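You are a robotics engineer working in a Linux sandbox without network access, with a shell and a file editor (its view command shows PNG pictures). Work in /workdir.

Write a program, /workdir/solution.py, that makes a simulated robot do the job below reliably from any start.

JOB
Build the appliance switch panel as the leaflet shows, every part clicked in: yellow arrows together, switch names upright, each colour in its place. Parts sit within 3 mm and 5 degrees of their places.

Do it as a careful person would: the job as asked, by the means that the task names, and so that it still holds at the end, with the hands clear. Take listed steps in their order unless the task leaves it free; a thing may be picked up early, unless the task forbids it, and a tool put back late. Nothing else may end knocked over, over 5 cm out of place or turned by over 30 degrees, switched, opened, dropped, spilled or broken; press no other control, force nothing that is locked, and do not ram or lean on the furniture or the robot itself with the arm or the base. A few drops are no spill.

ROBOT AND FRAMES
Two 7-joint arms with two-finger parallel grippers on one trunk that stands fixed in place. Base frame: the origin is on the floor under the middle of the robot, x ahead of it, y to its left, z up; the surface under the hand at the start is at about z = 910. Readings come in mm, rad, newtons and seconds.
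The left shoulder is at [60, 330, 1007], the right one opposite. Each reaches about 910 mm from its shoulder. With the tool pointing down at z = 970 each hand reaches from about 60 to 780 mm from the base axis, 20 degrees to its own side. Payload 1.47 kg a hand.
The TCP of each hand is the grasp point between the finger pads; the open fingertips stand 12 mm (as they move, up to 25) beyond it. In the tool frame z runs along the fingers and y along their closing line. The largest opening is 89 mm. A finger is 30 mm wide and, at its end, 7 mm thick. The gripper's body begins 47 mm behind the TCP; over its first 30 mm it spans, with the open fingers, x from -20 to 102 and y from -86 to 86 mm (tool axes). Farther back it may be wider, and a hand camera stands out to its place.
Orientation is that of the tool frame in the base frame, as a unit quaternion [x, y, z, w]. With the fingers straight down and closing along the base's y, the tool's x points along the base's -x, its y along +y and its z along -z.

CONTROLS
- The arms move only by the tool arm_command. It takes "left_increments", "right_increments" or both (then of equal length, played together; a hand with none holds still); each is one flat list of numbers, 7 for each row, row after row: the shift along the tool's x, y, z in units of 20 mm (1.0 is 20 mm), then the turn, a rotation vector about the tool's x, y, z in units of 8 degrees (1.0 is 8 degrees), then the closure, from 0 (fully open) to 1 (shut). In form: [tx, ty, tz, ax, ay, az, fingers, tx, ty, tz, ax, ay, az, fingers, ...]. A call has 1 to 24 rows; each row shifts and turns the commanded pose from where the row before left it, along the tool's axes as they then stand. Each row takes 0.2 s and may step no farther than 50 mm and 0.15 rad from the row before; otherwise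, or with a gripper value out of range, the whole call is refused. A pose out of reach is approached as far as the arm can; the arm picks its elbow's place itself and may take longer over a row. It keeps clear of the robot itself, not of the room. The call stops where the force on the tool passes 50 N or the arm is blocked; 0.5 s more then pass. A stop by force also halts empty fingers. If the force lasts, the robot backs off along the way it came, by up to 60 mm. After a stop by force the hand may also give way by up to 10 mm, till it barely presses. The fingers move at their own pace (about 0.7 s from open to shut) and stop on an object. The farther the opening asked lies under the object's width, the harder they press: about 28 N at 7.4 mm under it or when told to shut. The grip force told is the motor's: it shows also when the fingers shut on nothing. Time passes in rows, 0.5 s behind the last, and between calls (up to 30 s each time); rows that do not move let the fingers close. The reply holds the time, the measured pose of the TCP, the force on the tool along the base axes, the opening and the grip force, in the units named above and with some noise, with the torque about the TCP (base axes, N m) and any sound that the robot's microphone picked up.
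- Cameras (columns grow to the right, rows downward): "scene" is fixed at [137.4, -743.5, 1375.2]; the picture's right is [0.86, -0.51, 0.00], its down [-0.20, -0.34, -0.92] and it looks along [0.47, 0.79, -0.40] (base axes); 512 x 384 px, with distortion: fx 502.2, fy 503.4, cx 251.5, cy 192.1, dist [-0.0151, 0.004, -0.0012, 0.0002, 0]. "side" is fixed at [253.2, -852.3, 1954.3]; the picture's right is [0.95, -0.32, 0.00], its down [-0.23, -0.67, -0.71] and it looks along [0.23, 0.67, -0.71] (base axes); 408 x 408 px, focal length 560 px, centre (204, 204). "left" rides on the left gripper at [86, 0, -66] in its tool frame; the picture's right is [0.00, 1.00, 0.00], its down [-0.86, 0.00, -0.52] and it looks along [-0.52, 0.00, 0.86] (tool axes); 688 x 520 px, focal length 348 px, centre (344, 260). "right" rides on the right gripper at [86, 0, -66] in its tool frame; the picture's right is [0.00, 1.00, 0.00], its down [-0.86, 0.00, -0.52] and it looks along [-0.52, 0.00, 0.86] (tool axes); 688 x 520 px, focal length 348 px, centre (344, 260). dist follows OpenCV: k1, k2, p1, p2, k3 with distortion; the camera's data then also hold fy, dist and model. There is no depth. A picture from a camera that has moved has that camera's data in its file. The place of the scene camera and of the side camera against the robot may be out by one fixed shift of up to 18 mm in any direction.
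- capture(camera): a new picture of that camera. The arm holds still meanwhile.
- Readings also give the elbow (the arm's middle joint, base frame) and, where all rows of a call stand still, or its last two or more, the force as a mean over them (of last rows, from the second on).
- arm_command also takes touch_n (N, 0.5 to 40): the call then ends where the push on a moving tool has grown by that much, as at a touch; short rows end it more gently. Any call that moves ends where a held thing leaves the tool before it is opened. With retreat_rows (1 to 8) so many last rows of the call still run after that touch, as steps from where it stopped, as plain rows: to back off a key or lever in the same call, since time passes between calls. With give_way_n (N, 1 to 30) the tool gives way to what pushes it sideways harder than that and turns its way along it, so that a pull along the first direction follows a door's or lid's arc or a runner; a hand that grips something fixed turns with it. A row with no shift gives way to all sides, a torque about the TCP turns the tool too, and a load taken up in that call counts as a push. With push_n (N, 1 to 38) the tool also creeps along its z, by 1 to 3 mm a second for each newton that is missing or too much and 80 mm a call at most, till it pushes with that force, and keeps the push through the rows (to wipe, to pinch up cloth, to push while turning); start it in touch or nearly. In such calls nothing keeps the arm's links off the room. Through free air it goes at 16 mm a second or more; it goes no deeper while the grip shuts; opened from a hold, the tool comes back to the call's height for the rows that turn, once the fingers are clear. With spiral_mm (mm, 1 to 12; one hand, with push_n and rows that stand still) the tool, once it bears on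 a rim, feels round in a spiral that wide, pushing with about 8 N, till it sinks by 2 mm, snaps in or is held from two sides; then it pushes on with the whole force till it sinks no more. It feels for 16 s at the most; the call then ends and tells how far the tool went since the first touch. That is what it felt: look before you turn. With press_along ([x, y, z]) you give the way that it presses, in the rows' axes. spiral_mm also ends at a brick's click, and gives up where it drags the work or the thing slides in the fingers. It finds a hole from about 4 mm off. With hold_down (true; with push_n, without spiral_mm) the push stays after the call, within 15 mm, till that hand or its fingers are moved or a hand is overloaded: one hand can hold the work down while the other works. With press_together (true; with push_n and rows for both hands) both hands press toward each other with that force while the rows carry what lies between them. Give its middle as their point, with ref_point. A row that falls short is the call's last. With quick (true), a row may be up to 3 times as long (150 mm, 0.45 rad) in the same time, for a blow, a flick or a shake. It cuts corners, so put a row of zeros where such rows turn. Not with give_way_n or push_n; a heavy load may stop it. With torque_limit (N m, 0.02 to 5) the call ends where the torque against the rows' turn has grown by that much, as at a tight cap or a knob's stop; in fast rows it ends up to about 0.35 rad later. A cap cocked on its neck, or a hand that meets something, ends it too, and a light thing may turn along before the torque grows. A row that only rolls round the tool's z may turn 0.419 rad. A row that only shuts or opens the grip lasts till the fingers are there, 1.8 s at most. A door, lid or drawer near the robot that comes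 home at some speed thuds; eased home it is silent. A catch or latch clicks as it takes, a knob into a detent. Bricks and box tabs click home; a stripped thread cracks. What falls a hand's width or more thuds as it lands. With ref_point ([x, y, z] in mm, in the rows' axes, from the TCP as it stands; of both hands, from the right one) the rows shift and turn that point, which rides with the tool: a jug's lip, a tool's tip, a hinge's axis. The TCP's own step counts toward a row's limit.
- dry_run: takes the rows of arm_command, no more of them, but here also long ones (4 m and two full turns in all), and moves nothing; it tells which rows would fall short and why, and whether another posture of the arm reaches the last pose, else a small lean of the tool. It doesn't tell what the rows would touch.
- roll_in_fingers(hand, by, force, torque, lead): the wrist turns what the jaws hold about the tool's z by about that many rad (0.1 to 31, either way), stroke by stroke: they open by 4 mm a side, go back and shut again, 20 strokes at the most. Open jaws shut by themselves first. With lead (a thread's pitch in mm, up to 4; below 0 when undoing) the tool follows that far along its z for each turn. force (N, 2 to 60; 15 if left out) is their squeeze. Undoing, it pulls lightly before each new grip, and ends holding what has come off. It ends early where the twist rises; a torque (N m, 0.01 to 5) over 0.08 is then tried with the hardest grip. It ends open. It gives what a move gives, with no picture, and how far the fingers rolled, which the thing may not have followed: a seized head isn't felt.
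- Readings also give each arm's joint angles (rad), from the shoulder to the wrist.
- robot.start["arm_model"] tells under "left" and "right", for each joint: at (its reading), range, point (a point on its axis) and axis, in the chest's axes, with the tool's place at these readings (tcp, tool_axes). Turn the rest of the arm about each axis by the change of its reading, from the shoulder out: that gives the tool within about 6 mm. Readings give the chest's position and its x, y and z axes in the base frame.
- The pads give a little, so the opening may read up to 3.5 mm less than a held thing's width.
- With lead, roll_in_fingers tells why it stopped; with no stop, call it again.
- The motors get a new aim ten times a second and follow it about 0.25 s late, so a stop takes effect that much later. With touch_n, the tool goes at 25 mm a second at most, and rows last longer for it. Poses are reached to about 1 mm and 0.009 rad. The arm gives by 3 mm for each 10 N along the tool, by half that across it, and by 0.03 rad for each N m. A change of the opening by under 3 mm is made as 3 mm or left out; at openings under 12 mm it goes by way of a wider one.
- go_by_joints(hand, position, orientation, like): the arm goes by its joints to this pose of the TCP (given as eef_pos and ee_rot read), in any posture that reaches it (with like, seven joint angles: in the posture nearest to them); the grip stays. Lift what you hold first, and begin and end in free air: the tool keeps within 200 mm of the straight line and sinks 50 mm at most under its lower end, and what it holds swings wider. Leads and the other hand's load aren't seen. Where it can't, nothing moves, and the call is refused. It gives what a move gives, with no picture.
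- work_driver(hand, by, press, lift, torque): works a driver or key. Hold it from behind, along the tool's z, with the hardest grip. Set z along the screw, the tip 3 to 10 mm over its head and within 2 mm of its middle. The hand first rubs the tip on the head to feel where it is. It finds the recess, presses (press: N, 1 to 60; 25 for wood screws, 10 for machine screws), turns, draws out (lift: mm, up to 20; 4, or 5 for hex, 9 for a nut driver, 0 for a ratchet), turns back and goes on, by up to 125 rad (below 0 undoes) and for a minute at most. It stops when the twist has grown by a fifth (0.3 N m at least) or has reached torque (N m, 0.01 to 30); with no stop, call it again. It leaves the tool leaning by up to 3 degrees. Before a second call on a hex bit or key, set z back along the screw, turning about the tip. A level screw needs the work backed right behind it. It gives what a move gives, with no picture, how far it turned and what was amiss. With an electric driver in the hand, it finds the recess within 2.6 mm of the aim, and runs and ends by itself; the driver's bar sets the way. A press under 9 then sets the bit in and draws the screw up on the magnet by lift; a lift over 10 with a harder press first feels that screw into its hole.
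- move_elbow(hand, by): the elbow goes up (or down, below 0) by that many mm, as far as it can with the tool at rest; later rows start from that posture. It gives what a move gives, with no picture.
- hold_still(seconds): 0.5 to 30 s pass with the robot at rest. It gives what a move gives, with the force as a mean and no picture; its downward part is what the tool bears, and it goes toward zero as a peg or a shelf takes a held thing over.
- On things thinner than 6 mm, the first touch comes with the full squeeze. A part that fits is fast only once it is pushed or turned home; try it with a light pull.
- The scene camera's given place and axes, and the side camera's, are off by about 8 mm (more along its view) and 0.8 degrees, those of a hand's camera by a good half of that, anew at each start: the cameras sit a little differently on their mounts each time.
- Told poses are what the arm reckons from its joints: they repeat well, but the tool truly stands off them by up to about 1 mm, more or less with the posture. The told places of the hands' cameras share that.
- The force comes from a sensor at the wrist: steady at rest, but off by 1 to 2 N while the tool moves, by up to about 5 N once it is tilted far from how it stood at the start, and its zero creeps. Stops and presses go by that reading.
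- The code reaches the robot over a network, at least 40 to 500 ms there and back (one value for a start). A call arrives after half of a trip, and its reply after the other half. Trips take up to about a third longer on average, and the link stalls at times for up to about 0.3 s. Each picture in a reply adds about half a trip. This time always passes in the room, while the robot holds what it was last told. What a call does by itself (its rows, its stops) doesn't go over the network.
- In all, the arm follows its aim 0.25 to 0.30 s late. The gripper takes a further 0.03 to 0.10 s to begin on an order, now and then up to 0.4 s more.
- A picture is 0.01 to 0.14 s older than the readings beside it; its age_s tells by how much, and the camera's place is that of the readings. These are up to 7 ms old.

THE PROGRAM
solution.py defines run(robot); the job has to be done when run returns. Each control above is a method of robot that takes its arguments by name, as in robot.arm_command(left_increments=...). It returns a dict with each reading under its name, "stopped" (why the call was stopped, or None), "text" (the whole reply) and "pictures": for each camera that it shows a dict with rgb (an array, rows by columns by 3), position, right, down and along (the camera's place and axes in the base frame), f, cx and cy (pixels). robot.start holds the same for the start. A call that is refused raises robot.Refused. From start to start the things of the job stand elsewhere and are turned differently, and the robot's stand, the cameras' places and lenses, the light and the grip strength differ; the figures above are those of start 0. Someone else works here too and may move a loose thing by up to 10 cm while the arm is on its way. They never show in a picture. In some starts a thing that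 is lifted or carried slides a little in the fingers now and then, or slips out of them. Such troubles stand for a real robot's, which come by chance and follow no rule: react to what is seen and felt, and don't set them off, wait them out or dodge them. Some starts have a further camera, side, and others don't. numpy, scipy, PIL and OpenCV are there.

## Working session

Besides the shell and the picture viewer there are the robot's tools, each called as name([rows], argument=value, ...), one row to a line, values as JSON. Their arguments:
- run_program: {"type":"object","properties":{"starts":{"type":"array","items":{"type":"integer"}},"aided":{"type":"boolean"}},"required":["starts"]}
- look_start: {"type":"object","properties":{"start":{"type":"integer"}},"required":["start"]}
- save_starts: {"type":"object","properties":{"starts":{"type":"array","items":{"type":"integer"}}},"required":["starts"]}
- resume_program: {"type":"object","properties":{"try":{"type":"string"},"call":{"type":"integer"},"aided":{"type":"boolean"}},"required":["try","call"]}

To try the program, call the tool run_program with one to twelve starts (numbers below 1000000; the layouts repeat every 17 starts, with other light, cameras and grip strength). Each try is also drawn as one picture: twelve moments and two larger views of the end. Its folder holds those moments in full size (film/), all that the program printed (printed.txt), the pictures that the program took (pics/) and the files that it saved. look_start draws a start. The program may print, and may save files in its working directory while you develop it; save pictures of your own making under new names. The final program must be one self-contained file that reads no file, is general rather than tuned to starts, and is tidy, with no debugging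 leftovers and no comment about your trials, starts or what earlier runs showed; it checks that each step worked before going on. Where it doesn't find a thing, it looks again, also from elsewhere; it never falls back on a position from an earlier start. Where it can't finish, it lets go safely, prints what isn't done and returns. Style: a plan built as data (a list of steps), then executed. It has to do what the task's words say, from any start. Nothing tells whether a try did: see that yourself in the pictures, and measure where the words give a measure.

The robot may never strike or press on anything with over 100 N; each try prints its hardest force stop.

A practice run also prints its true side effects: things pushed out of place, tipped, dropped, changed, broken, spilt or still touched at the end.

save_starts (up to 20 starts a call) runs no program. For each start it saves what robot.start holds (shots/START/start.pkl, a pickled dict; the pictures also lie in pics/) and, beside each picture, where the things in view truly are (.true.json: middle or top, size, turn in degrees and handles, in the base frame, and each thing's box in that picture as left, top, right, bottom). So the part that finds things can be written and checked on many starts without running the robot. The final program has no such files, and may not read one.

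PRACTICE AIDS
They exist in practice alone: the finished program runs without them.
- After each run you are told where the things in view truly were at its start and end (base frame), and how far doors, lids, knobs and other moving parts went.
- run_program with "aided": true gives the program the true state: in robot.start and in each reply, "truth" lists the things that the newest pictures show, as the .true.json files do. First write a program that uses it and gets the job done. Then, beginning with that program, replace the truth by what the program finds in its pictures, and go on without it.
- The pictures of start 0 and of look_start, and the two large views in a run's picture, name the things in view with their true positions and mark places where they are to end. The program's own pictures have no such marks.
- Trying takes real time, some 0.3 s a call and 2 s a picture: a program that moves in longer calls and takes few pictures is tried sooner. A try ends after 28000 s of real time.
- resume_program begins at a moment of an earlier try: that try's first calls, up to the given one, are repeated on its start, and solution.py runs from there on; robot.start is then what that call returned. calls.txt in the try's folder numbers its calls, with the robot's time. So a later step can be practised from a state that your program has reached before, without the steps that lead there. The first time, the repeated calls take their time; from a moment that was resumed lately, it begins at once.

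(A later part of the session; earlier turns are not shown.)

View /workdir/runs/031_start104/film.png

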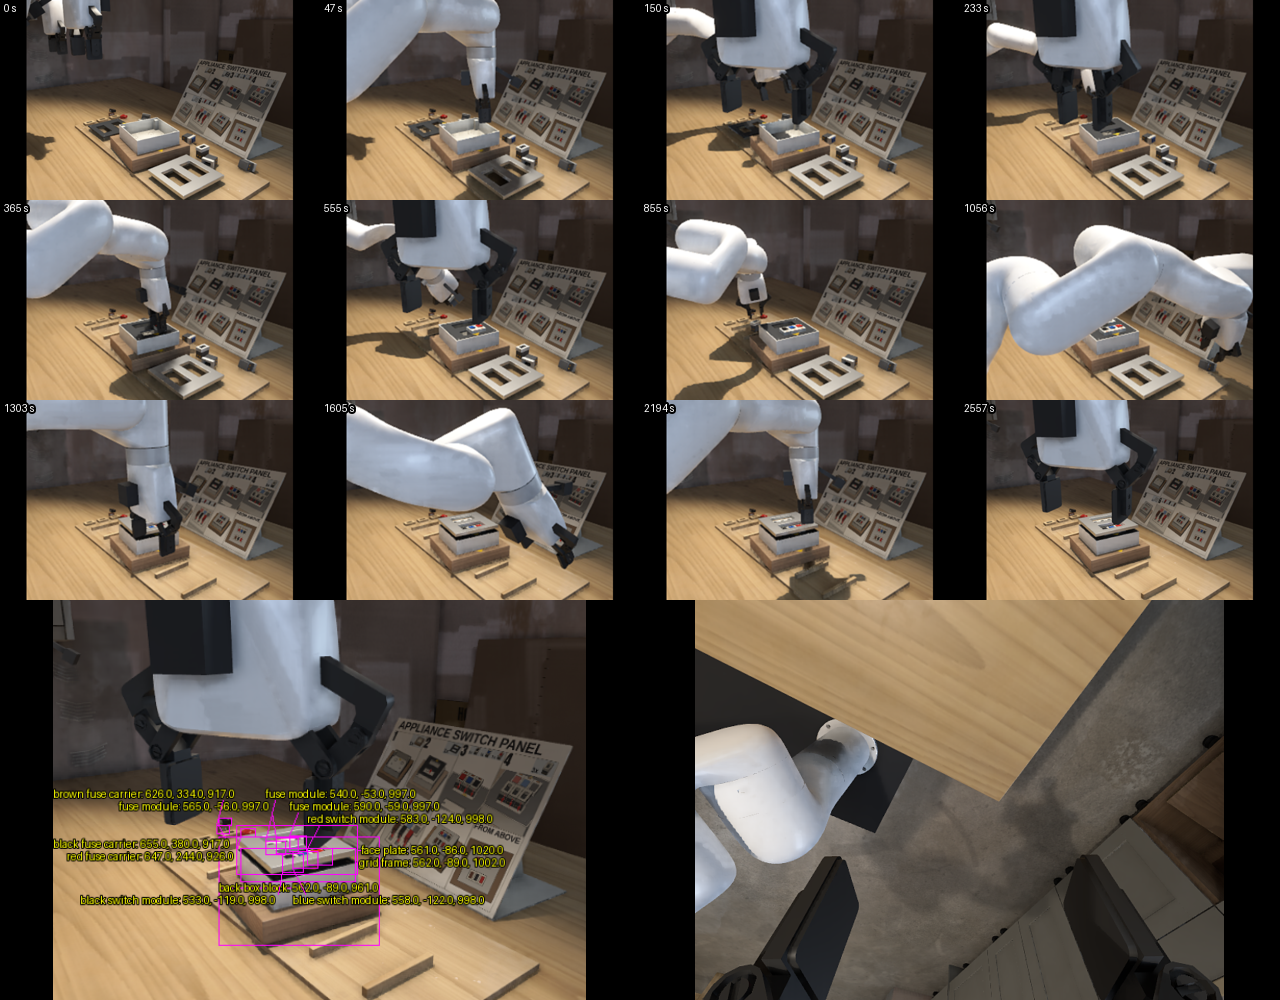

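```bash
cd /workdir && wc -l src/*.py && cat src/p1.py
```

```text
  251 src/p1.py
  426 src/p2.py
  300 src/p3.py
  774 src/p4.py
 1751 total
"""Builds the appliance switch panel of the leaflet.

The hand cameras survey the table, and models of the things are fitted to the pictures. Each part
is then picked up, stood upright on a free place first if it lies on its side, set into its seat and
pressed until it is heard to click. Lengths are in mm, and a pose is a 4 x 4 matrix.
"""
from dataclasses import dataclass, field, replace
from functools import cached_property, lru_cache
from heapq import heappop, heappush
from itertools import permutations, product

import cv2
import numpy as np
from scipy.spatial.transform import Rotation

# ---------------------------------------------------------------------------------------- poses

X, Y, Z = np.eye(3)
TABLE = 910.0


def pose(axes=np.eye(3), place=np.zeros(3)):
    axes, place = np.asarray(axes, float), np.asarray(place, float)
    result = np.zeros(np.broadcast_shapes(axes.shape[:-2], place.shape[:-1]) + (4, 4))
    result[..., :3, :3], result[..., :3, 3], result[..., 3, 3] = axes, place, 1
    return result


def shift(x=0, y=0, z=0):
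    return pose(place=np.stack(np.broadcast_arrays(x, y, z), -1))


def rotation(vector):
    vector = np.asarray(vector, float)
    return Rotation.from_rotvec(vector.reshape(-1, 3)).as_matrix().reshape(vector.shape + (3,))


def turn(axis, degrees):
    return pose(rotation(np.radians(degrees)[..., None] * axis))


def inverse(at):
    back = np.swapaxes(at[..., :3, :3], -1, -2)
    return pose(back, -(back @ at[..., :3, 3:])[..., 0])


def nudged(at, step):
    """The pose moved by step[:3] and turned about its own origin by step[3:], in base axes."""
    return pose(rotation(step[..., 3:]) @ at[..., :3, :3], at[..., :3, 3] + step[..., :3])


def difference(new, old):
    """The step that nudges the old pose into the new one."""
    spin = Rotation.from_matrix(new[:3, :3] @ old[:3, :3].T).as_rotvec()
    return np.concatenate([new[:3, 3] - old[:3, 3], spin])


def carry(at, points):
    return points @ np.swapaxes(at[..., :3, :3], -1, -2) + at[..., None, :3, 3]


def chain(*sets):
    """Every product of one pose out of each set."""
    result = np.eye(4)[None]
    for poses in sets:
        result = (result[:, None] @ np.reshape(poses, (1, -1, 4, 4))).reshape(-1, 4, 4)
    return result


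def grid(*ranges):
    return np.stack(np.meshgrid(*ranges, indexing="ij"), -1).reshape(-1, len(ranges)).astype(float)


def length(vector):
    return np.linalg.norm(vector, axis=-1)


def unit(vector):
    return vector / np.maximum(length(vector), 1e-9)[..., None]


def dot(a, b):
    return (a * b).sum(-1)


# --------------------------------------------------------------------------------------- shapes

def block(*spans):
    """Lower and upper corner of a box; a span is (from, to), or a half width about zero."""
    return np.array([sorted(span) if np.ndim(span) else (-span, span) for span in spans], float).T


def corners(blocks):
    return np.array([list(product(*one.T)) for one in blocks])


def ring(x, y, z):
    """The four edges of a level rectangle."""
    (x0, y0), (x1, y1) = block(x, y)
    points = [(x0, y0, z), (x1, y0, z), (x1, y1, z), (x0, y1, z)]
    return [(points[i - 1], points[i]) for i in range(4)]


def posts(x, y, top, bottom):
    return [((a * x, b * y, top), (a * x, b * y, bottom)) for a in (-1, 1) for b in (-1, 1)]


def blocked(starts, ends, blocks, inset=0.2):
    """Whether each straight line passes through any of the blocks."""
    way = (ends - starts)[..., None, :]
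    way = np.where(np.abs(way) < 1e-9, 1e-9, way)
    near = (blocks[:, 0] + inset - starts[..., None, :]) / way
    far = (blocks[:, 1] - inset - starts[..., None, :]) / way
    enter, leave = np.minimum(near, far).max(-1), np.maximum(near, far).min(-1)
    return ((enter < leave) & (leave > 0) & (enter < 1)).any(-1)


def sphere_points(count):
    height, around = np.linspace(-1, 1, 2 * count + 1)[1::2], np.arange(count) * 2.39996
    return np.c_[np.sqrt(1 - height ** 2)[:, None] * np.c_[np.cos(around), np.sin(around)], height]


SIGHT_LINES = sphere_points(300)


class Shape:
    """Solid blocks, the edges that show in a picture, and spots on the faces that are not wood.

    The origin is the middle of the front face, z points out of it and y toward the yellow arrow.
    The tone is 1 for a light thing and -1 for a dark one; the arrows are spots that are yellow.
    """

    def __init__(self, blocks, edges=(), spacing=1, spots=(), contrasts=(), tone=0, arrows=()):
        self.blocks, self.tone, self.arrows = np.array(blocks), tone, np.reshape(arrows, (-1, 3))
        self.corners = corners(self.blocks).reshape(-1, 3)
        self.middle = (self.corners.min(0) + self.corners.max(0)) / 2
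        points, tangents = [], []
        for start, end in np.array(edges, float):
            count = max(1, round(length(end - start) / spacing))
            points += list(start + (end - start) * (np.arange(count)[:, None] + 0.6) / (count + 0.2))
            tangents += [unit(end - start)] * count
        self.points, self.tangents = np.reshape(points, (-1, 3)), np.reshape(tangents, (-1, 3))
        self.spots = np.reshape(spots, (-1, 3)).astype(float)
        self.contrasts = np.reshape(contrasts, (-1, 2, 3)).astype(float)   # a light and a dark spot

    @cached_property
    def seen_from(self):
        """For each line of sight, which edge points, spots and contrasts face the camera."""
        def seen(points):
            return np.array([~blocked(points, points + 500 * line, self.blocks) for line in SIGHT_LINES])
        return seen(self.points), seen(self.spots), seen(self.contrasts[:, 0]) & seen(self.contrasts[:, 1])


def joined(shape, part, place):
    """A shape with a part added to it."""
    both = Shape(np.concatenate([shape.blocks, part.blocks + place]), spots=shape.spots)
    both.points, both.tangents = np.r_[shape.points, part.points + place], np.r_[shape.tangents, part.tangents]
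    return both


def side_spots(x, y, z):
    """Two spots on each side face of a block, at one height."""
    return ([(a * x, b * y / 2, z) for a in (-1, 1) for b in (-1, 1)]
            + [(a * x / 2, b * y, z) for a in (-1, 1) for b in (-1, 1)])


def plug_shape(head, body, foot, depths, marks=(), contrasts=()):
    """A head on a narrower body that tapers to a foot: a module or a fuse carrier."""
    neck, taper, end = np.negative(depths)
    edges = (ring(*head, 0) + ring(*head, neck) + posts(*head, 0, neck) + posts(*body, neck, taper)
             + ring(*body, taper) + ring(*foot, end) + list(marks))
    blocks = [block(*head, (neck, 0)), block(*body, (taper, neck)), block(*foot, (end, taper))]
    spots = side_spots(*head, neck / 2) + side_spots(*body, neck - 3) + side_spots(*body, taper + 2)
    spots += [(a * foot[0] / 2, b * foot[1] / 2, z) for a in (-1, 1) for b in (-1, 1) for z in (0, end)]
    return Shape(blocks, edges, depths[-1] / 7, spots, contrasts)


def grille_shape(half, window_x, window_y, thickness, **marks):
    """A square sheet with two windows and a bar between them: the frame or the plate."""
    (near, far), z = window_y, (-thickness, 0)
    blocks, edges = [block(window_x, near, z)], ring(half, half, 0)
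    for side in (-1, 1):
        blocks += [block(window_x, (side * far, side * half), z), block((side * window_x, side * half), half, z)]
        edges += ring(window_x, (side * near, side * far), 0)
    spots = [(x, y, 0) for x, y in grid((-55, -20, 20, 55), (-60, 0, 60))] + list(grid((-55, 55), (-30, 30), (0,)))
    return Shape(blocks, edges, 11, spots, **marks)


def box_shape():
    walls = [block((s * 70, s * 73), 73, (-45, 0)) for s in (-1, 1)]
    walls += [block(70, (s * 70, s * 73), (-45, 0)) for s in (-1, 1)]
    edges = ring(73, 73, 0) + ring(70, 70, 0) + ring(73, 73, -45) + posts(73, 73, 0, -45) + ring(100, 95, -45)
    return Shape(walls + [block(100, 95, (-85, -45))], edges, 16, grid((-64, 0, 64), (-64, 0, 64), (-5,)),
                 tone=1, arrows=np.r_[grid((-3, 3), (54, 57), (-42,)), grid((-3, 3), (80, 84), (-44.5,))])


def leaflet_shape():
    """The sheet, in its own plane, with its origin at the middle of its lower edge."""
    edges = ring(210, (0, 297), 0) + [((x, 6, 0), (x, 262, 0)) for x in (-102, 0, 102)]
    return Shape([block(210, (0, 297), (-90, 0))], edges, 25, grid(np.arange(-190, 191, 38), (6, 125), (0,)))


def board_shape():
    """The parts board with its three nests, and the rails for the frame and the plate."""
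    nests = [block((-350, -320), (y - 22, y + 22), (0, 13)) for y in (40, -20, -80)]
    rails = [block((x - 6, x + 6), (-101, 21), (0, 14)) for x in (-264, -156, 161, 269)]
    return Shape([block(360, 135, (-9, 0))] + nests + rails, ring(360, 135, 0), 40)


BOX = box_shape()
BOARD = board_shape()
LEAFLET = leaflet_shape()
FRAME = grille_shape(69, 38, (16.3, 49.7), 5, tone=-1, arrows=grid((-3, 3), (56, 59), (0,)))
PLATE = grille_shape(73, 38.7, (12.7, 53.3), 10, tone=1)
MODULE = plug_shape((12.2, 19), (12.1, 16.1), (10.4, 14.4), (10.8, 35.4, 37), contrasts=[
    *zip(side_spots(12.2, 19, -5), side_spots(12.1, 16.1, -17)),
    *zip(side_spots(10.2, 16.6, 0)[::2], side_spots(12.1, 16.1, -24)[::2]),
    *zip(side_spots(10.2, 16.6, 0)[1:4:2], side_spots(2, 4, 0)[1:4:2])])
CARRIER = plug_shape((6.2, 12.7), (5, 11), (3.5, 9.8), (10.5, 21.4, 24.8),
                     marks=[((x, -6, z), (x, 6, z)) for x in (-5.3, 5.3) for z in (-17.4, -19.2)],
                     contrasts=[((x, y, -18.3), (x, y, -14)) for x in (-5.3, 5.3) for y in (-3, -1, 1, 3)]
                     + [((x, y, 0), (x, 10.5 * np.sign(y), 0)) for x in (-1.5, 1.5) for y in (-3, 3)])


def fingertip(opening):
    """How far the fingertips stand beyond the tool's centre point."""
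    return np.sqrt(55 ** 2 - (opening / 2 - 9) ** 2) - 30.04


def finger_blocks(opening):
    inner, tip = opening / 2, fingertip(opening)
    sizes = ((15, 7, 0, 11), (15, 12.5, 11, 42), (16, 27, 36, 62))
    return np.array([block(x, (side * inner, side * (inner + thick)), (tip - back, tip - front))
                     for x, thick, front, back in sizes for side in (-1, 1)])


@dataclass(eq=False)
class Thing:
    """A shape at a pose, and what has been seen of it."""
    shape: Shape
    pose: np.ndarray
    name: str = ""
    sure: bool = False   # whether the name was read from close by
    redness: float = None   # of a fuse carrier
    views: list = field(default_factory=list)   # the close pictures of it since it last moved

    @property
    def middle(self):
        return carry(self.pose, self.shape.middle[None])[0]
```

```bash
cd /workdir && cat src/p2.py
```

```text
# --------------------------------------------------------------------------------------- seeing

RANDOM = np.random.default_rng(0)
TURNS = 8   # directions that edges are sorted into


class Camera:
    """What is learned about one hand's camera: how it sits on its mount, and how wood looks in it."""

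    def __init__(self):
        self.mount = np.eye(4)
        self.wood_tint = self.wood_light = None


class View:
    """One picture, with maps of its edges and of what is not wood."""

    def __init__(self, picture, camera, tool, opening):
        self.camera, self.tool, self.opening = camera, tool, opening
        axes = np.array([picture["right"], picture["down"], picture["along"]], float).T
        self.told = pose(Rotation.from_matrix(axes).as_matrix(), picture["position"])
        self.focal, self.centre = picture["f"], np.array([picture["cx"], picture["cy"]]) - 0.5
        self.rgb = np.asarray(picture["rgb"])

    @property
    def pose(self):
        return self.told @ self.camera.mount

    def project(self, points):
        local = carry(inverse(self.pose), points)
        return self.centre + self.focal * local[..., :2] / np.maximum(local[..., 2:], 1)

    def sample(self, values, points):
        """A map's values at points of the room; zero outside the picture and on the fingers."""
        values = self.map(values) if isinstance(values, str) else values
        pixels = np.clip(np.rint(self.project(points)), 0, np.array(values.shape[1::-1]) - 1).astype(int)
        return values[pixels[..., 1], pixels[..., 0]]

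    @lru_cache(72)
    def map(self, name, *arguments):
        """One of the maps that the methods below make; only the latest ones are kept."""
        return getattr(self, "_" + name)(*arguments)

    def _clear(self):
        clear = np.zeros(self.rgb.shape[:2], np.uint8)
        clear[3:-26, 3:-3] = 1
        for points in corners(finger_blocks(self.opening)):
            cv2.fillConvexPoly(clear, cv2.convexHull(self.project(carry(self.tool, points)).astype(np.int32)), 0)
        return cv2.erode(clear, np.ones((7, 7), np.uint8))

    def _shade(self):
        return np.log(cv2.GaussianBlur(self.rgb.astype(np.float32), (0, 0), 0.7) + 25)

    def _light(self):
        return (self.map("shade")[..., 1] - self.camera.wood_light) * self.map("clear")

    def _yellow(self):
        return np.clip(self.tint()[..., 1] - self.camera.wood_tint[1] - 0.2, 0, 0.5) * self.map("clear")

    def tint(self):
        """The logarithms of red over green and of green over blue."""
        logs = np.log(cv2.GaussianBlur(self.rgb.astype(np.float32), (0, 0), 1.2) + 6)
        return logs[..., :2] - logs[..., 1:]

    def _foreign(self):
        """From -1 on wood to 1 on what is greyer or redder than wood."""
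        tint = self.tint() - self.camera.wood_tint
        grey = (-tint[..., 0] - tint[..., 1] - 0.27) / 0.09
        red = (tint[..., 0] - 0.6 * tint[..., 1] - 0.09) / 0.05
        return (np.clip(np.maximum(grey, red), -1, 1) * self.map("clear")).astype(np.float16)

    def _edges(self, spread):
        """For each direction, how clear an edge runs within so many pixels, in hundredths."""
        across, down = (cv2.Sobel(self.map("shade"), -1, *order, scale=1 / 8) for order in ((1, 0), (0, 1)))
        xx, xy, yy = (cv2.GaussianBlur(np.einsum("ijk,ijk->ij", a, b), (0, 0), 0.8)
                      for a, b in ((across, across), (across, down), (down, down)))
        disc = cv2.getStructuringElement(cv2.MORPH_ELLIPSE, (spread // 2 * 2 + 1,) * 2)
        maps = []
        for angle in np.arange(TURNS) * 2 * np.pi / TURNS:
            lean = (yy - xx) * np.float32(np.cos(angle)) - 2 * xy * np.float32(np.sin(angle))
            strength = np.maximum(lean - 0.45 * (xx + yy), 0)
            strength = cv2.dilate(np.sqrt(strength / (strength + 0.006)), disc)
            strength = cv2.GaussianBlur(strength, (0, 0), max(spread / 2.5, 0.3))
            maps.append(((strength - 0.3) * 100 * self.map("clear")).astype(np.int8))
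        return np.array(maps)

    def hidden(self, points, things):
        """Which points of the room are out of the picture, or behind the fingers or the things."""
        hidden = self.sample("clear", points) == 0
        for thing in things:
            back = inverse(thing.pose)
            hidden |= blocked(carry(back, points), carry(back, self.pose[None, :3, 3]), thing.shape.blocks)
        return hidden


def learn_wood(camera, views):
    """Takes the middling tint of the warm-coloured pixels for that of wood."""
    tints = np.concatenate([view.tint()[:320:4, ::4].reshape(-1, 2) for view in views])
    warmth = tints.sum(1)
    warm = warmth > np.percentile(warmth, 75) - 0.25
    camera.wood_tint = np.median(tints[warm], 0)
    camera.wood_light = np.median(np.concatenate([view.map("shade")[:320:4, ::4, 1].ravel() for view in views])[warm])


def likeness(shape, poses, views, spread=None):
    """How well the pictures bear out each pose of a shape: by its faces, and by its edges too
    where a spread in pixels is given. One is about the most that a full view adds."""
    total = np.zeros(len(poses))
    for view, first in product(views, range(0, len(poses), 4000)):
        at = poses[first:first + 4000]
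        eye = carry(inverse(at), view.pose[None, :3, 3])[:, 0] - shape.middle
        edges, spots, contrasts = (seen[(eye @ SIGHT_LINES.T).argmax(1)] for seen in shape.seen_from)
        score = 0.5 * dot(view.sample("foreign", carry(at, shape.spots)), spots * 1.0) / len(shape.spots)
        if shape.tone:
            score += 0.5 * shape.tone * np.clip(view.sample("light", carry(at, shape.spots)), -0.5, 0.5).mean(1)
        if len(shape.contrasts):
            light, dark = (carry(at, shape.contrasts[:, i]) for i in (0, 1))
            step = np.clip((view.sample("light", light) - view.sample("light", dark)) / 0.5, -1, 1)
            score += 0.7 * dot(step, contrasts * view.sample("clear", light)) / len(shape.contrasts)
        if spread is not None:
            score += 2.5 * dot(edge_strengths(shape, at, view, spread), edges) / len(shape.points)
        total[first:first + 4000] += score
    return total


def edge_strengths(shape, poses, view, spread):
    local = (inverse(view.pose) @ poses).astype(np.float32)
    x, y, z = np.moveaxis(local[:, :3, :3] @ shape.points.T.astype(np.float32) + local[:, :3, 3:], 1, 0)
    dx, dy, dz = np.moveaxis(local[:, :3, :3] @ shape.tangents.T.astype(np.float32), 1, 0)
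    x, y = x / np.maximum(z, 1), y / np.maximum(z, 1)
    direction = np.rint(np.arctan2(dy - y * dz, dx - x * dz) * (TURNS / np.pi)).astype(int) % TURNS
    maps = view.map("edges", spread)
    column = np.clip(x * view.focal + view.centre[0] + 0.5, 0, maps.shape[2] - 1).astype(int)
    row = np.clip(y * view.focal + view.centre[1] + 0.5, 0, maps.shape[1] - 1).astype(int)
    return maps[direction, row, column] / 100


def distinct(shape, poses, scores, count, apart):
    """The best poses that differ from each other, half turns about z counting as the same."""
    marks, chosen = carry(poses, shape.corners[[0, 7]]), []
    twins = carry(poses, shape.corners[[0, 7]] * (-1, -1, 1))
    scores = scores.copy()
    while len(chosen) < count and scores.max() > -np.inf:
        chosen.append(scores.argmax())
        for other in (marks, twins):
            scores[length(other - marks[chosen[-1]]).max(1) < apart] = -np.inf
    return poses[chosen]


def climb(shape, poses, views, spread, shifts, turns, rounds=4, tries=40):
    """Improves each pose by random steps of shrinking size; gives the poses and their scores."""
    centre = pose(place=shape.middle)
    for size in np.geomspace(1, 0.4, rounds):
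        steps = RANDOM.normal(size=(len(poses), tries, 6)) * np.r_[shifts, np.radians(turns)] * size
        steps[:, 0] = 0
        trials = nudged(poses[:, None] @ centre, steps) @ inverse(centre)
        scores = likeness(shape, trials.reshape(-1, 4, 4), views, spread).reshape(len(poses), tries)
        poses = trials[np.arange(len(poses)), scores.argmax(1)]
    return poses, scores.max(1)


def edge_offsets(thing, view, reach, others):
    """Seeks each edge point that shows within reach pixels across its edge.

    Gives how far off the edge lies, and how that changes with the thing's pose and the camera's.
    Points for which no edge is found get an offset that is not a number.
    """
    points = carry(thing.pose, thing.shape.points)
    shown = ~view.hidden(points, [thing, *others]) & (points[:, 2] > TABLE - 3)
    points, tangents = points[shown], thing.shape.tangents[shown] @ thing.pose[:3, :3].T
    if not len(points):
        return np.zeros(0), np.zeros((0, 6)), np.zeros((0, 6))
    pixels = view.project(points)
    along = unit(view.project(points + 0.1 * tangents) - pixels)
    across = along[:, ::-1] * (1, -1)
    steps = np.arange(-reach - 1, reach + 1.1, 0.5)
    line = pixels[:, None] + across[:, None] * steps[:, None]
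    profile = sum(cv2.remap(view.map("shade"), (line + side * along[:, None]).astype(np.float32), None,
                            cv2.INTER_LINEAR) for side in (-2, 0, 2)) / 3
    slope = length(profile[:, 2:] - profile[:, :-2])
    before, here, after = slope[:, :-2], slope[:, 1:-1], slope[:, 2:]
    steps = steps[2:-2]
    merit = (here >= after) * (here > before) * np.minimum(here, 0.2) * np.exp(-2 * (steps / reach) ** 2)
    best = np.arange(len(points)), merit.argmax(1)
    between = 0.25 * (before - after)[best] / np.minimum((before - 2 * here + after)[best], -1e-6)
    offsets = np.where(merit[best] > 0.022, steps[best[1]] + np.clip(between, -0.5, 0.5), np.nan)

    local = carry(inverse(view.pose), points)
    in_camera = np.c_[across, -dot(across, local[:, :2]) / local[:, 2]] * view.focal / local[:, 2:]
    in_room = in_camera @ view.pose[:3, :3].T
    return (offsets, np.c_[in_room, np.cross(points - thing.pose[:3, 3], in_room)],
            -np.c_[in_camera, np.cross(local, in_camera)])


def stiffness(shifts, turns, axes=np.eye(3)):
    """The weight of a belief that a pose is right within so many mm and degrees along the axes."""
    both = np.kron(np.eye(2), axes)
    return both @ np.diag(1 / np.r_[np.ones(3) * shifts, np.radians(np.ones(3) * turns)] ** 2) @ both.T


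def align(things, views, beliefs, reaches=(4, 3, 2), others=(), cameras=()):
    """Fits the poses of the things, and the mounts of the given cameras, to the edges in the views."""
    believed = [thing.pose for thing in things]
    size = 6 * (len(things) + len(cameras))
    for reach in reaches:
        offsets, slopes = [], []
        for (i, thing), view in product(enumerate(things), views):
            found, by_pose, by_mount = edge_offsets(thing, view, reach, [*others, *things[:i], *things[i + 1:]])
            slope = np.zeros((len(found), size // 6, 6))
            slope[:, i] = by_pose
            if view.camera in cameras:
                slope[:, len(things) + cameras.index(view.camera)] = by_mount
            offsets.append(found[np.isfinite(found)])
            slopes.append(slope[np.isfinite(found)].reshape(-1, size))
        offsets, slopes = np.concatenate(offsets), np.concatenate(slopes)
        weight, pull, step = np.zeros((size, size)), np.zeros(size), np.zeros(size)
        priors = [(belief, difference(old, thing.pose)) for thing, old, belief in zip(things, believed, beliefs)]
        priors += [(stiffness(4, 0.5), difference(np.eye(4), camera.mount)) for camera in cameras]
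        for i, (belief, gap) in enumerate(priors):
            weight[6 * i:6 * i + 6, 6 * i:6 * i + 6], pull[6 * i:6 * i + 6] = belief, belief @ gap
        for tolerance in np.geomspace(reach / 2, max(0.6, reach / 6), 5):
            trusted = slopes.T / (1 + ((offsets - slopes @ step) / tolerance) ** 2)
            step = np.linalg.solve(weight + trusted @ slopes, pull + trusted @ offsets)
        for thing, change in zip(things, step.reshape(-1, 6)):
            thing.pose = nudged(thing.pose, change)
        for camera, change in zip(cameras, step.reshape(-1, 6)[len(things):]):
            camera.mount = camera.mount @ nudged(np.eye(4), change)


def agreement(thing, views, others=(), within=1.5):
    """The share of the thing's edge points in sight that lie on an edge of the pictures."""
    offsets = np.concatenate([edge_offsets(thing, view, 3, others)[0] for view in views])
    return np.sum(np.abs(offsets) < within) / max(len(offsets), 15)


def refit(thing, guesses, view, belief, others=()):
    """Fits a thing that may have shifted a little to one picture, starting from many guesses."""
    shape, before = thing.shape, thing.pose
    starts = distinct(shape, guesses, likeness(shape, guesses, [view], 5), 8, 2.5)
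    trials = [Thing(shape, at) for at in (before, *starts)]
    for trial in trials:
        align([trial], [view], [belief], (4, 3, 2), others)
    poses = np.array([trial.pose for trial in trials])
    moved = np.array([length(difference(at, before) * np.repeat([0.006, 0.6], 3)) for at in poses])
    scores = [agreement(trial, [view], others) for trial in trials] + 0.5 * likeness(shape, poses, [view], 2) - moved
    thing.pose = poses[scores.argmax()]
    return agreement(thing, [view], others, 2)


def find_large(shape, views, stance, yaws, area=((330, 800), (-520, 560)), step=8, leans=0.3):
    """Finds a large thing anywhere in an area, given its height and tilt as a pose."""
    places = grid(*(np.arange(low, high + 1, step) for low, high in area), (0,))
    rough = chain(pose(place=places), turn(Z, yaws[::5]), stance)
    cover = sum(view.sample("foreign", carry(rough, shape.spots)).astype(np.float32) for view in views)
    cover = np.clip(cover, -1, 1).mean(1).reshape(len(places), -1).max(1)
    seeds = chain(pose(place=places[np.argsort(-cover)[:max(len(places) // 12, 600)]]), turn(Z, yaws), stance)
    best = distinct(shape, seeds, likeness(shape, seeds, views, 10), 12, 20)
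    best, scores = climb(shape, best, views, 5, (3, 3, 1.5 + leans / 2), (leans, leans, 2))
    return Thing(shape, best[scores.argmax()])


def face_arrow(thing, views, yaws, others=()):
    """Turns the thing's pose so that y points along its yellow arrow; False if none shows."""
    options = thing.pose @ turn(Z, yaws)
    yellow = np.zeros(len(options))
    for view, (i, option) in product(views, enumerate(options)):
        spots = carry(option, thing.shape.arrows)
        yellow[i] += np.sum(view.sample("yellow", spots) * ~view.hidden(spots, [thing, *others]))
    thing.pose = options[yellow.argmax()]
    return yellow.max() > 0.5 + 2 * np.sort(yellow)[-2]


def unexplained(view, things):
    """The view's map of what is not wood, with the known things blanked out."""
    known = np.zeros(view.rgb.shape[:2], np.uint8)
    for thing in things:
        for points in carry(thing.pose, corners(thing.shape.blocks)):
            cv2.fillConvexPoly(known, cv2.convexHull(view.project(points).astype(np.int32)), 1)
    return view.map("foreign") * (cv2.dilate(known, np.ones((7, 7), np.uint8)) == 0).astype(np.float32)


def foreignness(views, things, places):
    """From -1 where the views agree on wood to 1 where they agree on something unknown."""
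    values = np.array([view.sample(unexplained(view, things), places) for view in views])
    return values.sum(0) / (np.count_nonzero(values, 0) + 1)


def blobs(views, things, area, heights, step=3):
    """Places at which something small and unknown seems to lie, the surest first."""
    ranges = [np.arange(low - 12 * step, high + 12 * step, step) for low, high in area] + [TABLE + np.array(heights)]
    sure = foreignness(views, things, grid(*ranges)).reshape([len(r) for r in ranges])
    sure = cv2.GaussianBlur(sure, (0, 0), 1.3).max(-1)
    sure -= np.maximum(cv2.morphologyEx(sure, cv2.MORPH_OPEN, np.ones((21, 21), np.uint8)), -0.4)
    places = grid(ranges[0][12:-12], ranges[1][12:-12], (TABLE + 12,))
    merit = cv2.GaussianBlur(sure, (0, 0), 1)[12:-12, 12:-12].ravel()
    found = []
    while merit.max() > 0.45 and len(found) < 32:
        found.append(places[merit.argmax()])
        merit[length(places - found[-1]) < 22] = 0
    return found


LEANS = np.concatenate([turn(Y, [0, -15, 15]), turn(X, [-18, 18])])
RESTS = np.concatenate([chain(turn(Z, np.arange(0, 360, 15)), LEANS, turn(Y, 90)),
                        chain(turn(Z, np.arange(0, 360, 15)), turn(X, 90)),
                        chain(turn(Z, np.arange(0, 180, 15)), turn(X, [0, 180]))])


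def resting(shape, attitudes):
    """Poses in which the shape rests on the plane z = 0, with its middle over the origin."""
    poses = attitudes @ pose(place=-shape.middle)
    poses[..., 2, 3] -= carry(poses, shape.corners)[..., 2].min(-1)
    return poses


def best_views(views, point, things, count=5):
    """The nearest views that show a point and its surroundings."""
    around = point + grid((-12, 12), (-12, 12), (10,))
    clear = [view for view in views if view.hidden(around, things).sum() <= 1]
    return sorted(clear, key=lambda view: length(view.pose[:3, 3] - point))[:count]


def credit(part, views, others):
    """The agreement of a small part with the pictures, less much if its head reaches into another thing."""
    return agreement(part, views, others) - 0.5 * (gaps(part.pose[None], part.shape.blocks[:1], others).min() < -3)


def find_small(shape, views, places, others):
    """The likeliest pose of a small part that rests at one of the places, and its score."""
    spread = int(np.clip(np.median([5 * view.focal / length(view.pose[:3, 3] - places[0]) for view in views]), 7, 11))
    seeds = chain(pose(place=places), resting(shape, RESTS))
    best = distinct(shape, seeds, likeness(shape, seeds, views, spread | 1), 30, 8)
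    best, scores = climb(shape, best, views, 5, (2, 2, 2), (5, 5, 5))
    best, scores = climb(shape, distinct(shape, best, scores, 10, 4), views, 3, (1, 1, 1), (3, 3, 3))
    best = distinct(shape, best, scores, 4, 3)
    flipped = best[:2] @ pose(place=shape.middle) @ turn(X, 180) @ pose(place=-shape.middle)
    flipped = climb(shape, flipped, views, 3, (1, 1, 1), (4, 4, 4))[0]
    trials = [Thing(shape, at) for at in (*best, *flipped)]
    for trial in trials:
        align([trial], views, [stiffness(3, 8)], (3, 2, 2), others)
    scores = likeness(shape, np.array([trial.pose for trial in trials]), views, 2) / len(views)
    scores = (scores + [credit(trial, views, others) for trial in trials]) / 2
    return trials[scores.argmax()], scores.max()


def near(place, reach=6, heights=(TABLE, TABLE + 9)):
    """Places around a place, by default on the table and on the parts board."""
    steps = np.arange(-reach, reach + 1, 6)
    return grid(place[0] + steps, place[1] + steps, heights)


def find_parts(shape, count, views, known, area, hints):
    """Up to so many small parts of a shape, on the table or on the board; hints are further places to check."""
    found, heights = [], (8, 17, 28) if shape is CARRIER else (14, 23, 36)
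    for further in ([], hints):
        trials = []
        for place in blobs(views, known + found, area, heights) + further if len(found) < count else []:
            shown = best_views(views, place, known + found)
            if len(shown) > 1:
                trials.append(find_small(shape, shown, near(place), known + found))
        for trial, score in sorted(trials, key=lambda pair: -pair[1]):
            if score > 0.65 and len(found) < count and all(length(trial.middle - old.middle) > 17 for old in found):
                found.append(trial)
    return found


FACE = grid(np.arange(-10.5, 11, 1.5), np.arange(-17.25, 18, 1.5), (0,))


def painted(*patches):
    """Red over green, green over blue and lightness on a module's face, against its white."""
    colours = np.zeros((len(FACE), 3))
    for x, y, colour in patches:
        colours[(np.abs(FACE[:, 0]) < x) & (y[0] < FACE[:, 1]) & (FACE[:, 1] < y[1])] = colour
    return colours


ROCKERS = {"red": (1.0, 0.1, -1.1), "blue": (-0.45, -0.45, -0.6), "black": (0, 0, -1.1)}
FACES = {colour + " switch": painted((8.2, (-14.2, 5.8), paint), (9, (7.5, 12), (0, 0, -0.3)),
                                     (4, (14, 17), (0.5, 0.6, -0.4))) for colour, paint in ROCKERS.items()}
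FACES["fuse module"] = painted((5.6, (-11.5, 11.5), (0, 0, -1.1)))
FADINGS = 1, 0.6, 0.35, 0.2   # how much of a face's contrast is left in glare or in shade
CARRIER_REDS = {"black fuse carrier": 0.24, "brown fuse carrier": 0.53, "red fuse carrier": 1.24}
CARRIER_SKIN = np.concatenate([
    grid(np.linspace(-5, 5, 4), np.linspace(-10.5, 10.5, 7), (0,)), grid((-2, 2), np.linspace(-8, 8, 5), (-24.8,)),
    grid((-6.2, 6.2), np.linspace(-10.5, 10.5, 7), (-2.5, -5, -8)), grid((-5, 5), np.linspace(-9, 9, 7), (-13, -15)),
    grid(np.linspace(-4.5, 4.5, 4), (-12.7, 12.7), (-2.5, -5, -8)), grid((-3, 0, 3), (-11, 11), (-13, -16, -19))])


def read_face(module, views, others):
    """Names a module by its face and turns its pose so that y points to the lamp; tells whether that is sure."""
    options = [(name, module.pose @ turn(Z, yaw)) for name in FACES for yaw in (0, 180) if "switch" in name or not yaw]
    misfits, weight = np.zeros(len(options)), 0
    for view in views:
        sight = view.pose[:3, 3] - module.pose[:3, 3]
        pixels = (dot(unit(sight), module.pose[:3, 2]) - 0.2) * (view.focal / length(sight)) ** 2
        if pixels > 0 and view.hidden(carry(module.pose, FACE), others).mean() < 0.1:
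            colours, weight = np.dstack([view.tint(), view.map("shade")[..., 1]]), weight + pixels
            for i, (name, at) in enumerate(options):
                errors = view.sample(colours, carry(at, FACE)) - np.multiply.outer(FADINGS, FACES[name])
                errors = np.abs(errors - np.median(errors, 1, keepdims=True)) * (1, 1, 0.6)
                misfits[i] += min(pixels, 2) * errors.mean((1, 2)).min()
    sure = weight > 2 and misfits.min() < 0.87 * np.sort(misfits)[1]
    if sure or (weight > 0.7 and not module.sure):
        module.name, module.pose = options[misfits.argmin()]
    return sure


def read_colour(carrier, views, others):
    """Measures how red a fuse carrier is where it is reddest, since glare makes it look grey."""
    spots, reds = carry(carrier.pose, CARRIER_SKIN), []
    for view in views:
        tints = view.sample(view.tint() - view.camera.wood_tint, spots[~view.hidden(spots, [carrier, *others])])
        reds += list(tints[:, 0] + 0.26)
    if len(reds) > 30:
        carrier.redness = max(np.percentile(reds, 90), 0.1)
    return len(reds) > 30


def name_carriers(carriers, names):
    """Gives each of the carriers another of the names, so that their colours fit best on the whole."""
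    def misfit(order):
        return sum(np.log(carrier.redness / CARRIER_REDS[name]) ** 2 for carrier, name in zip(carriers, order))

    for carrier, name in zip(carriers, min(permutations(names), key=misfit)):
        carrier.name = name
```

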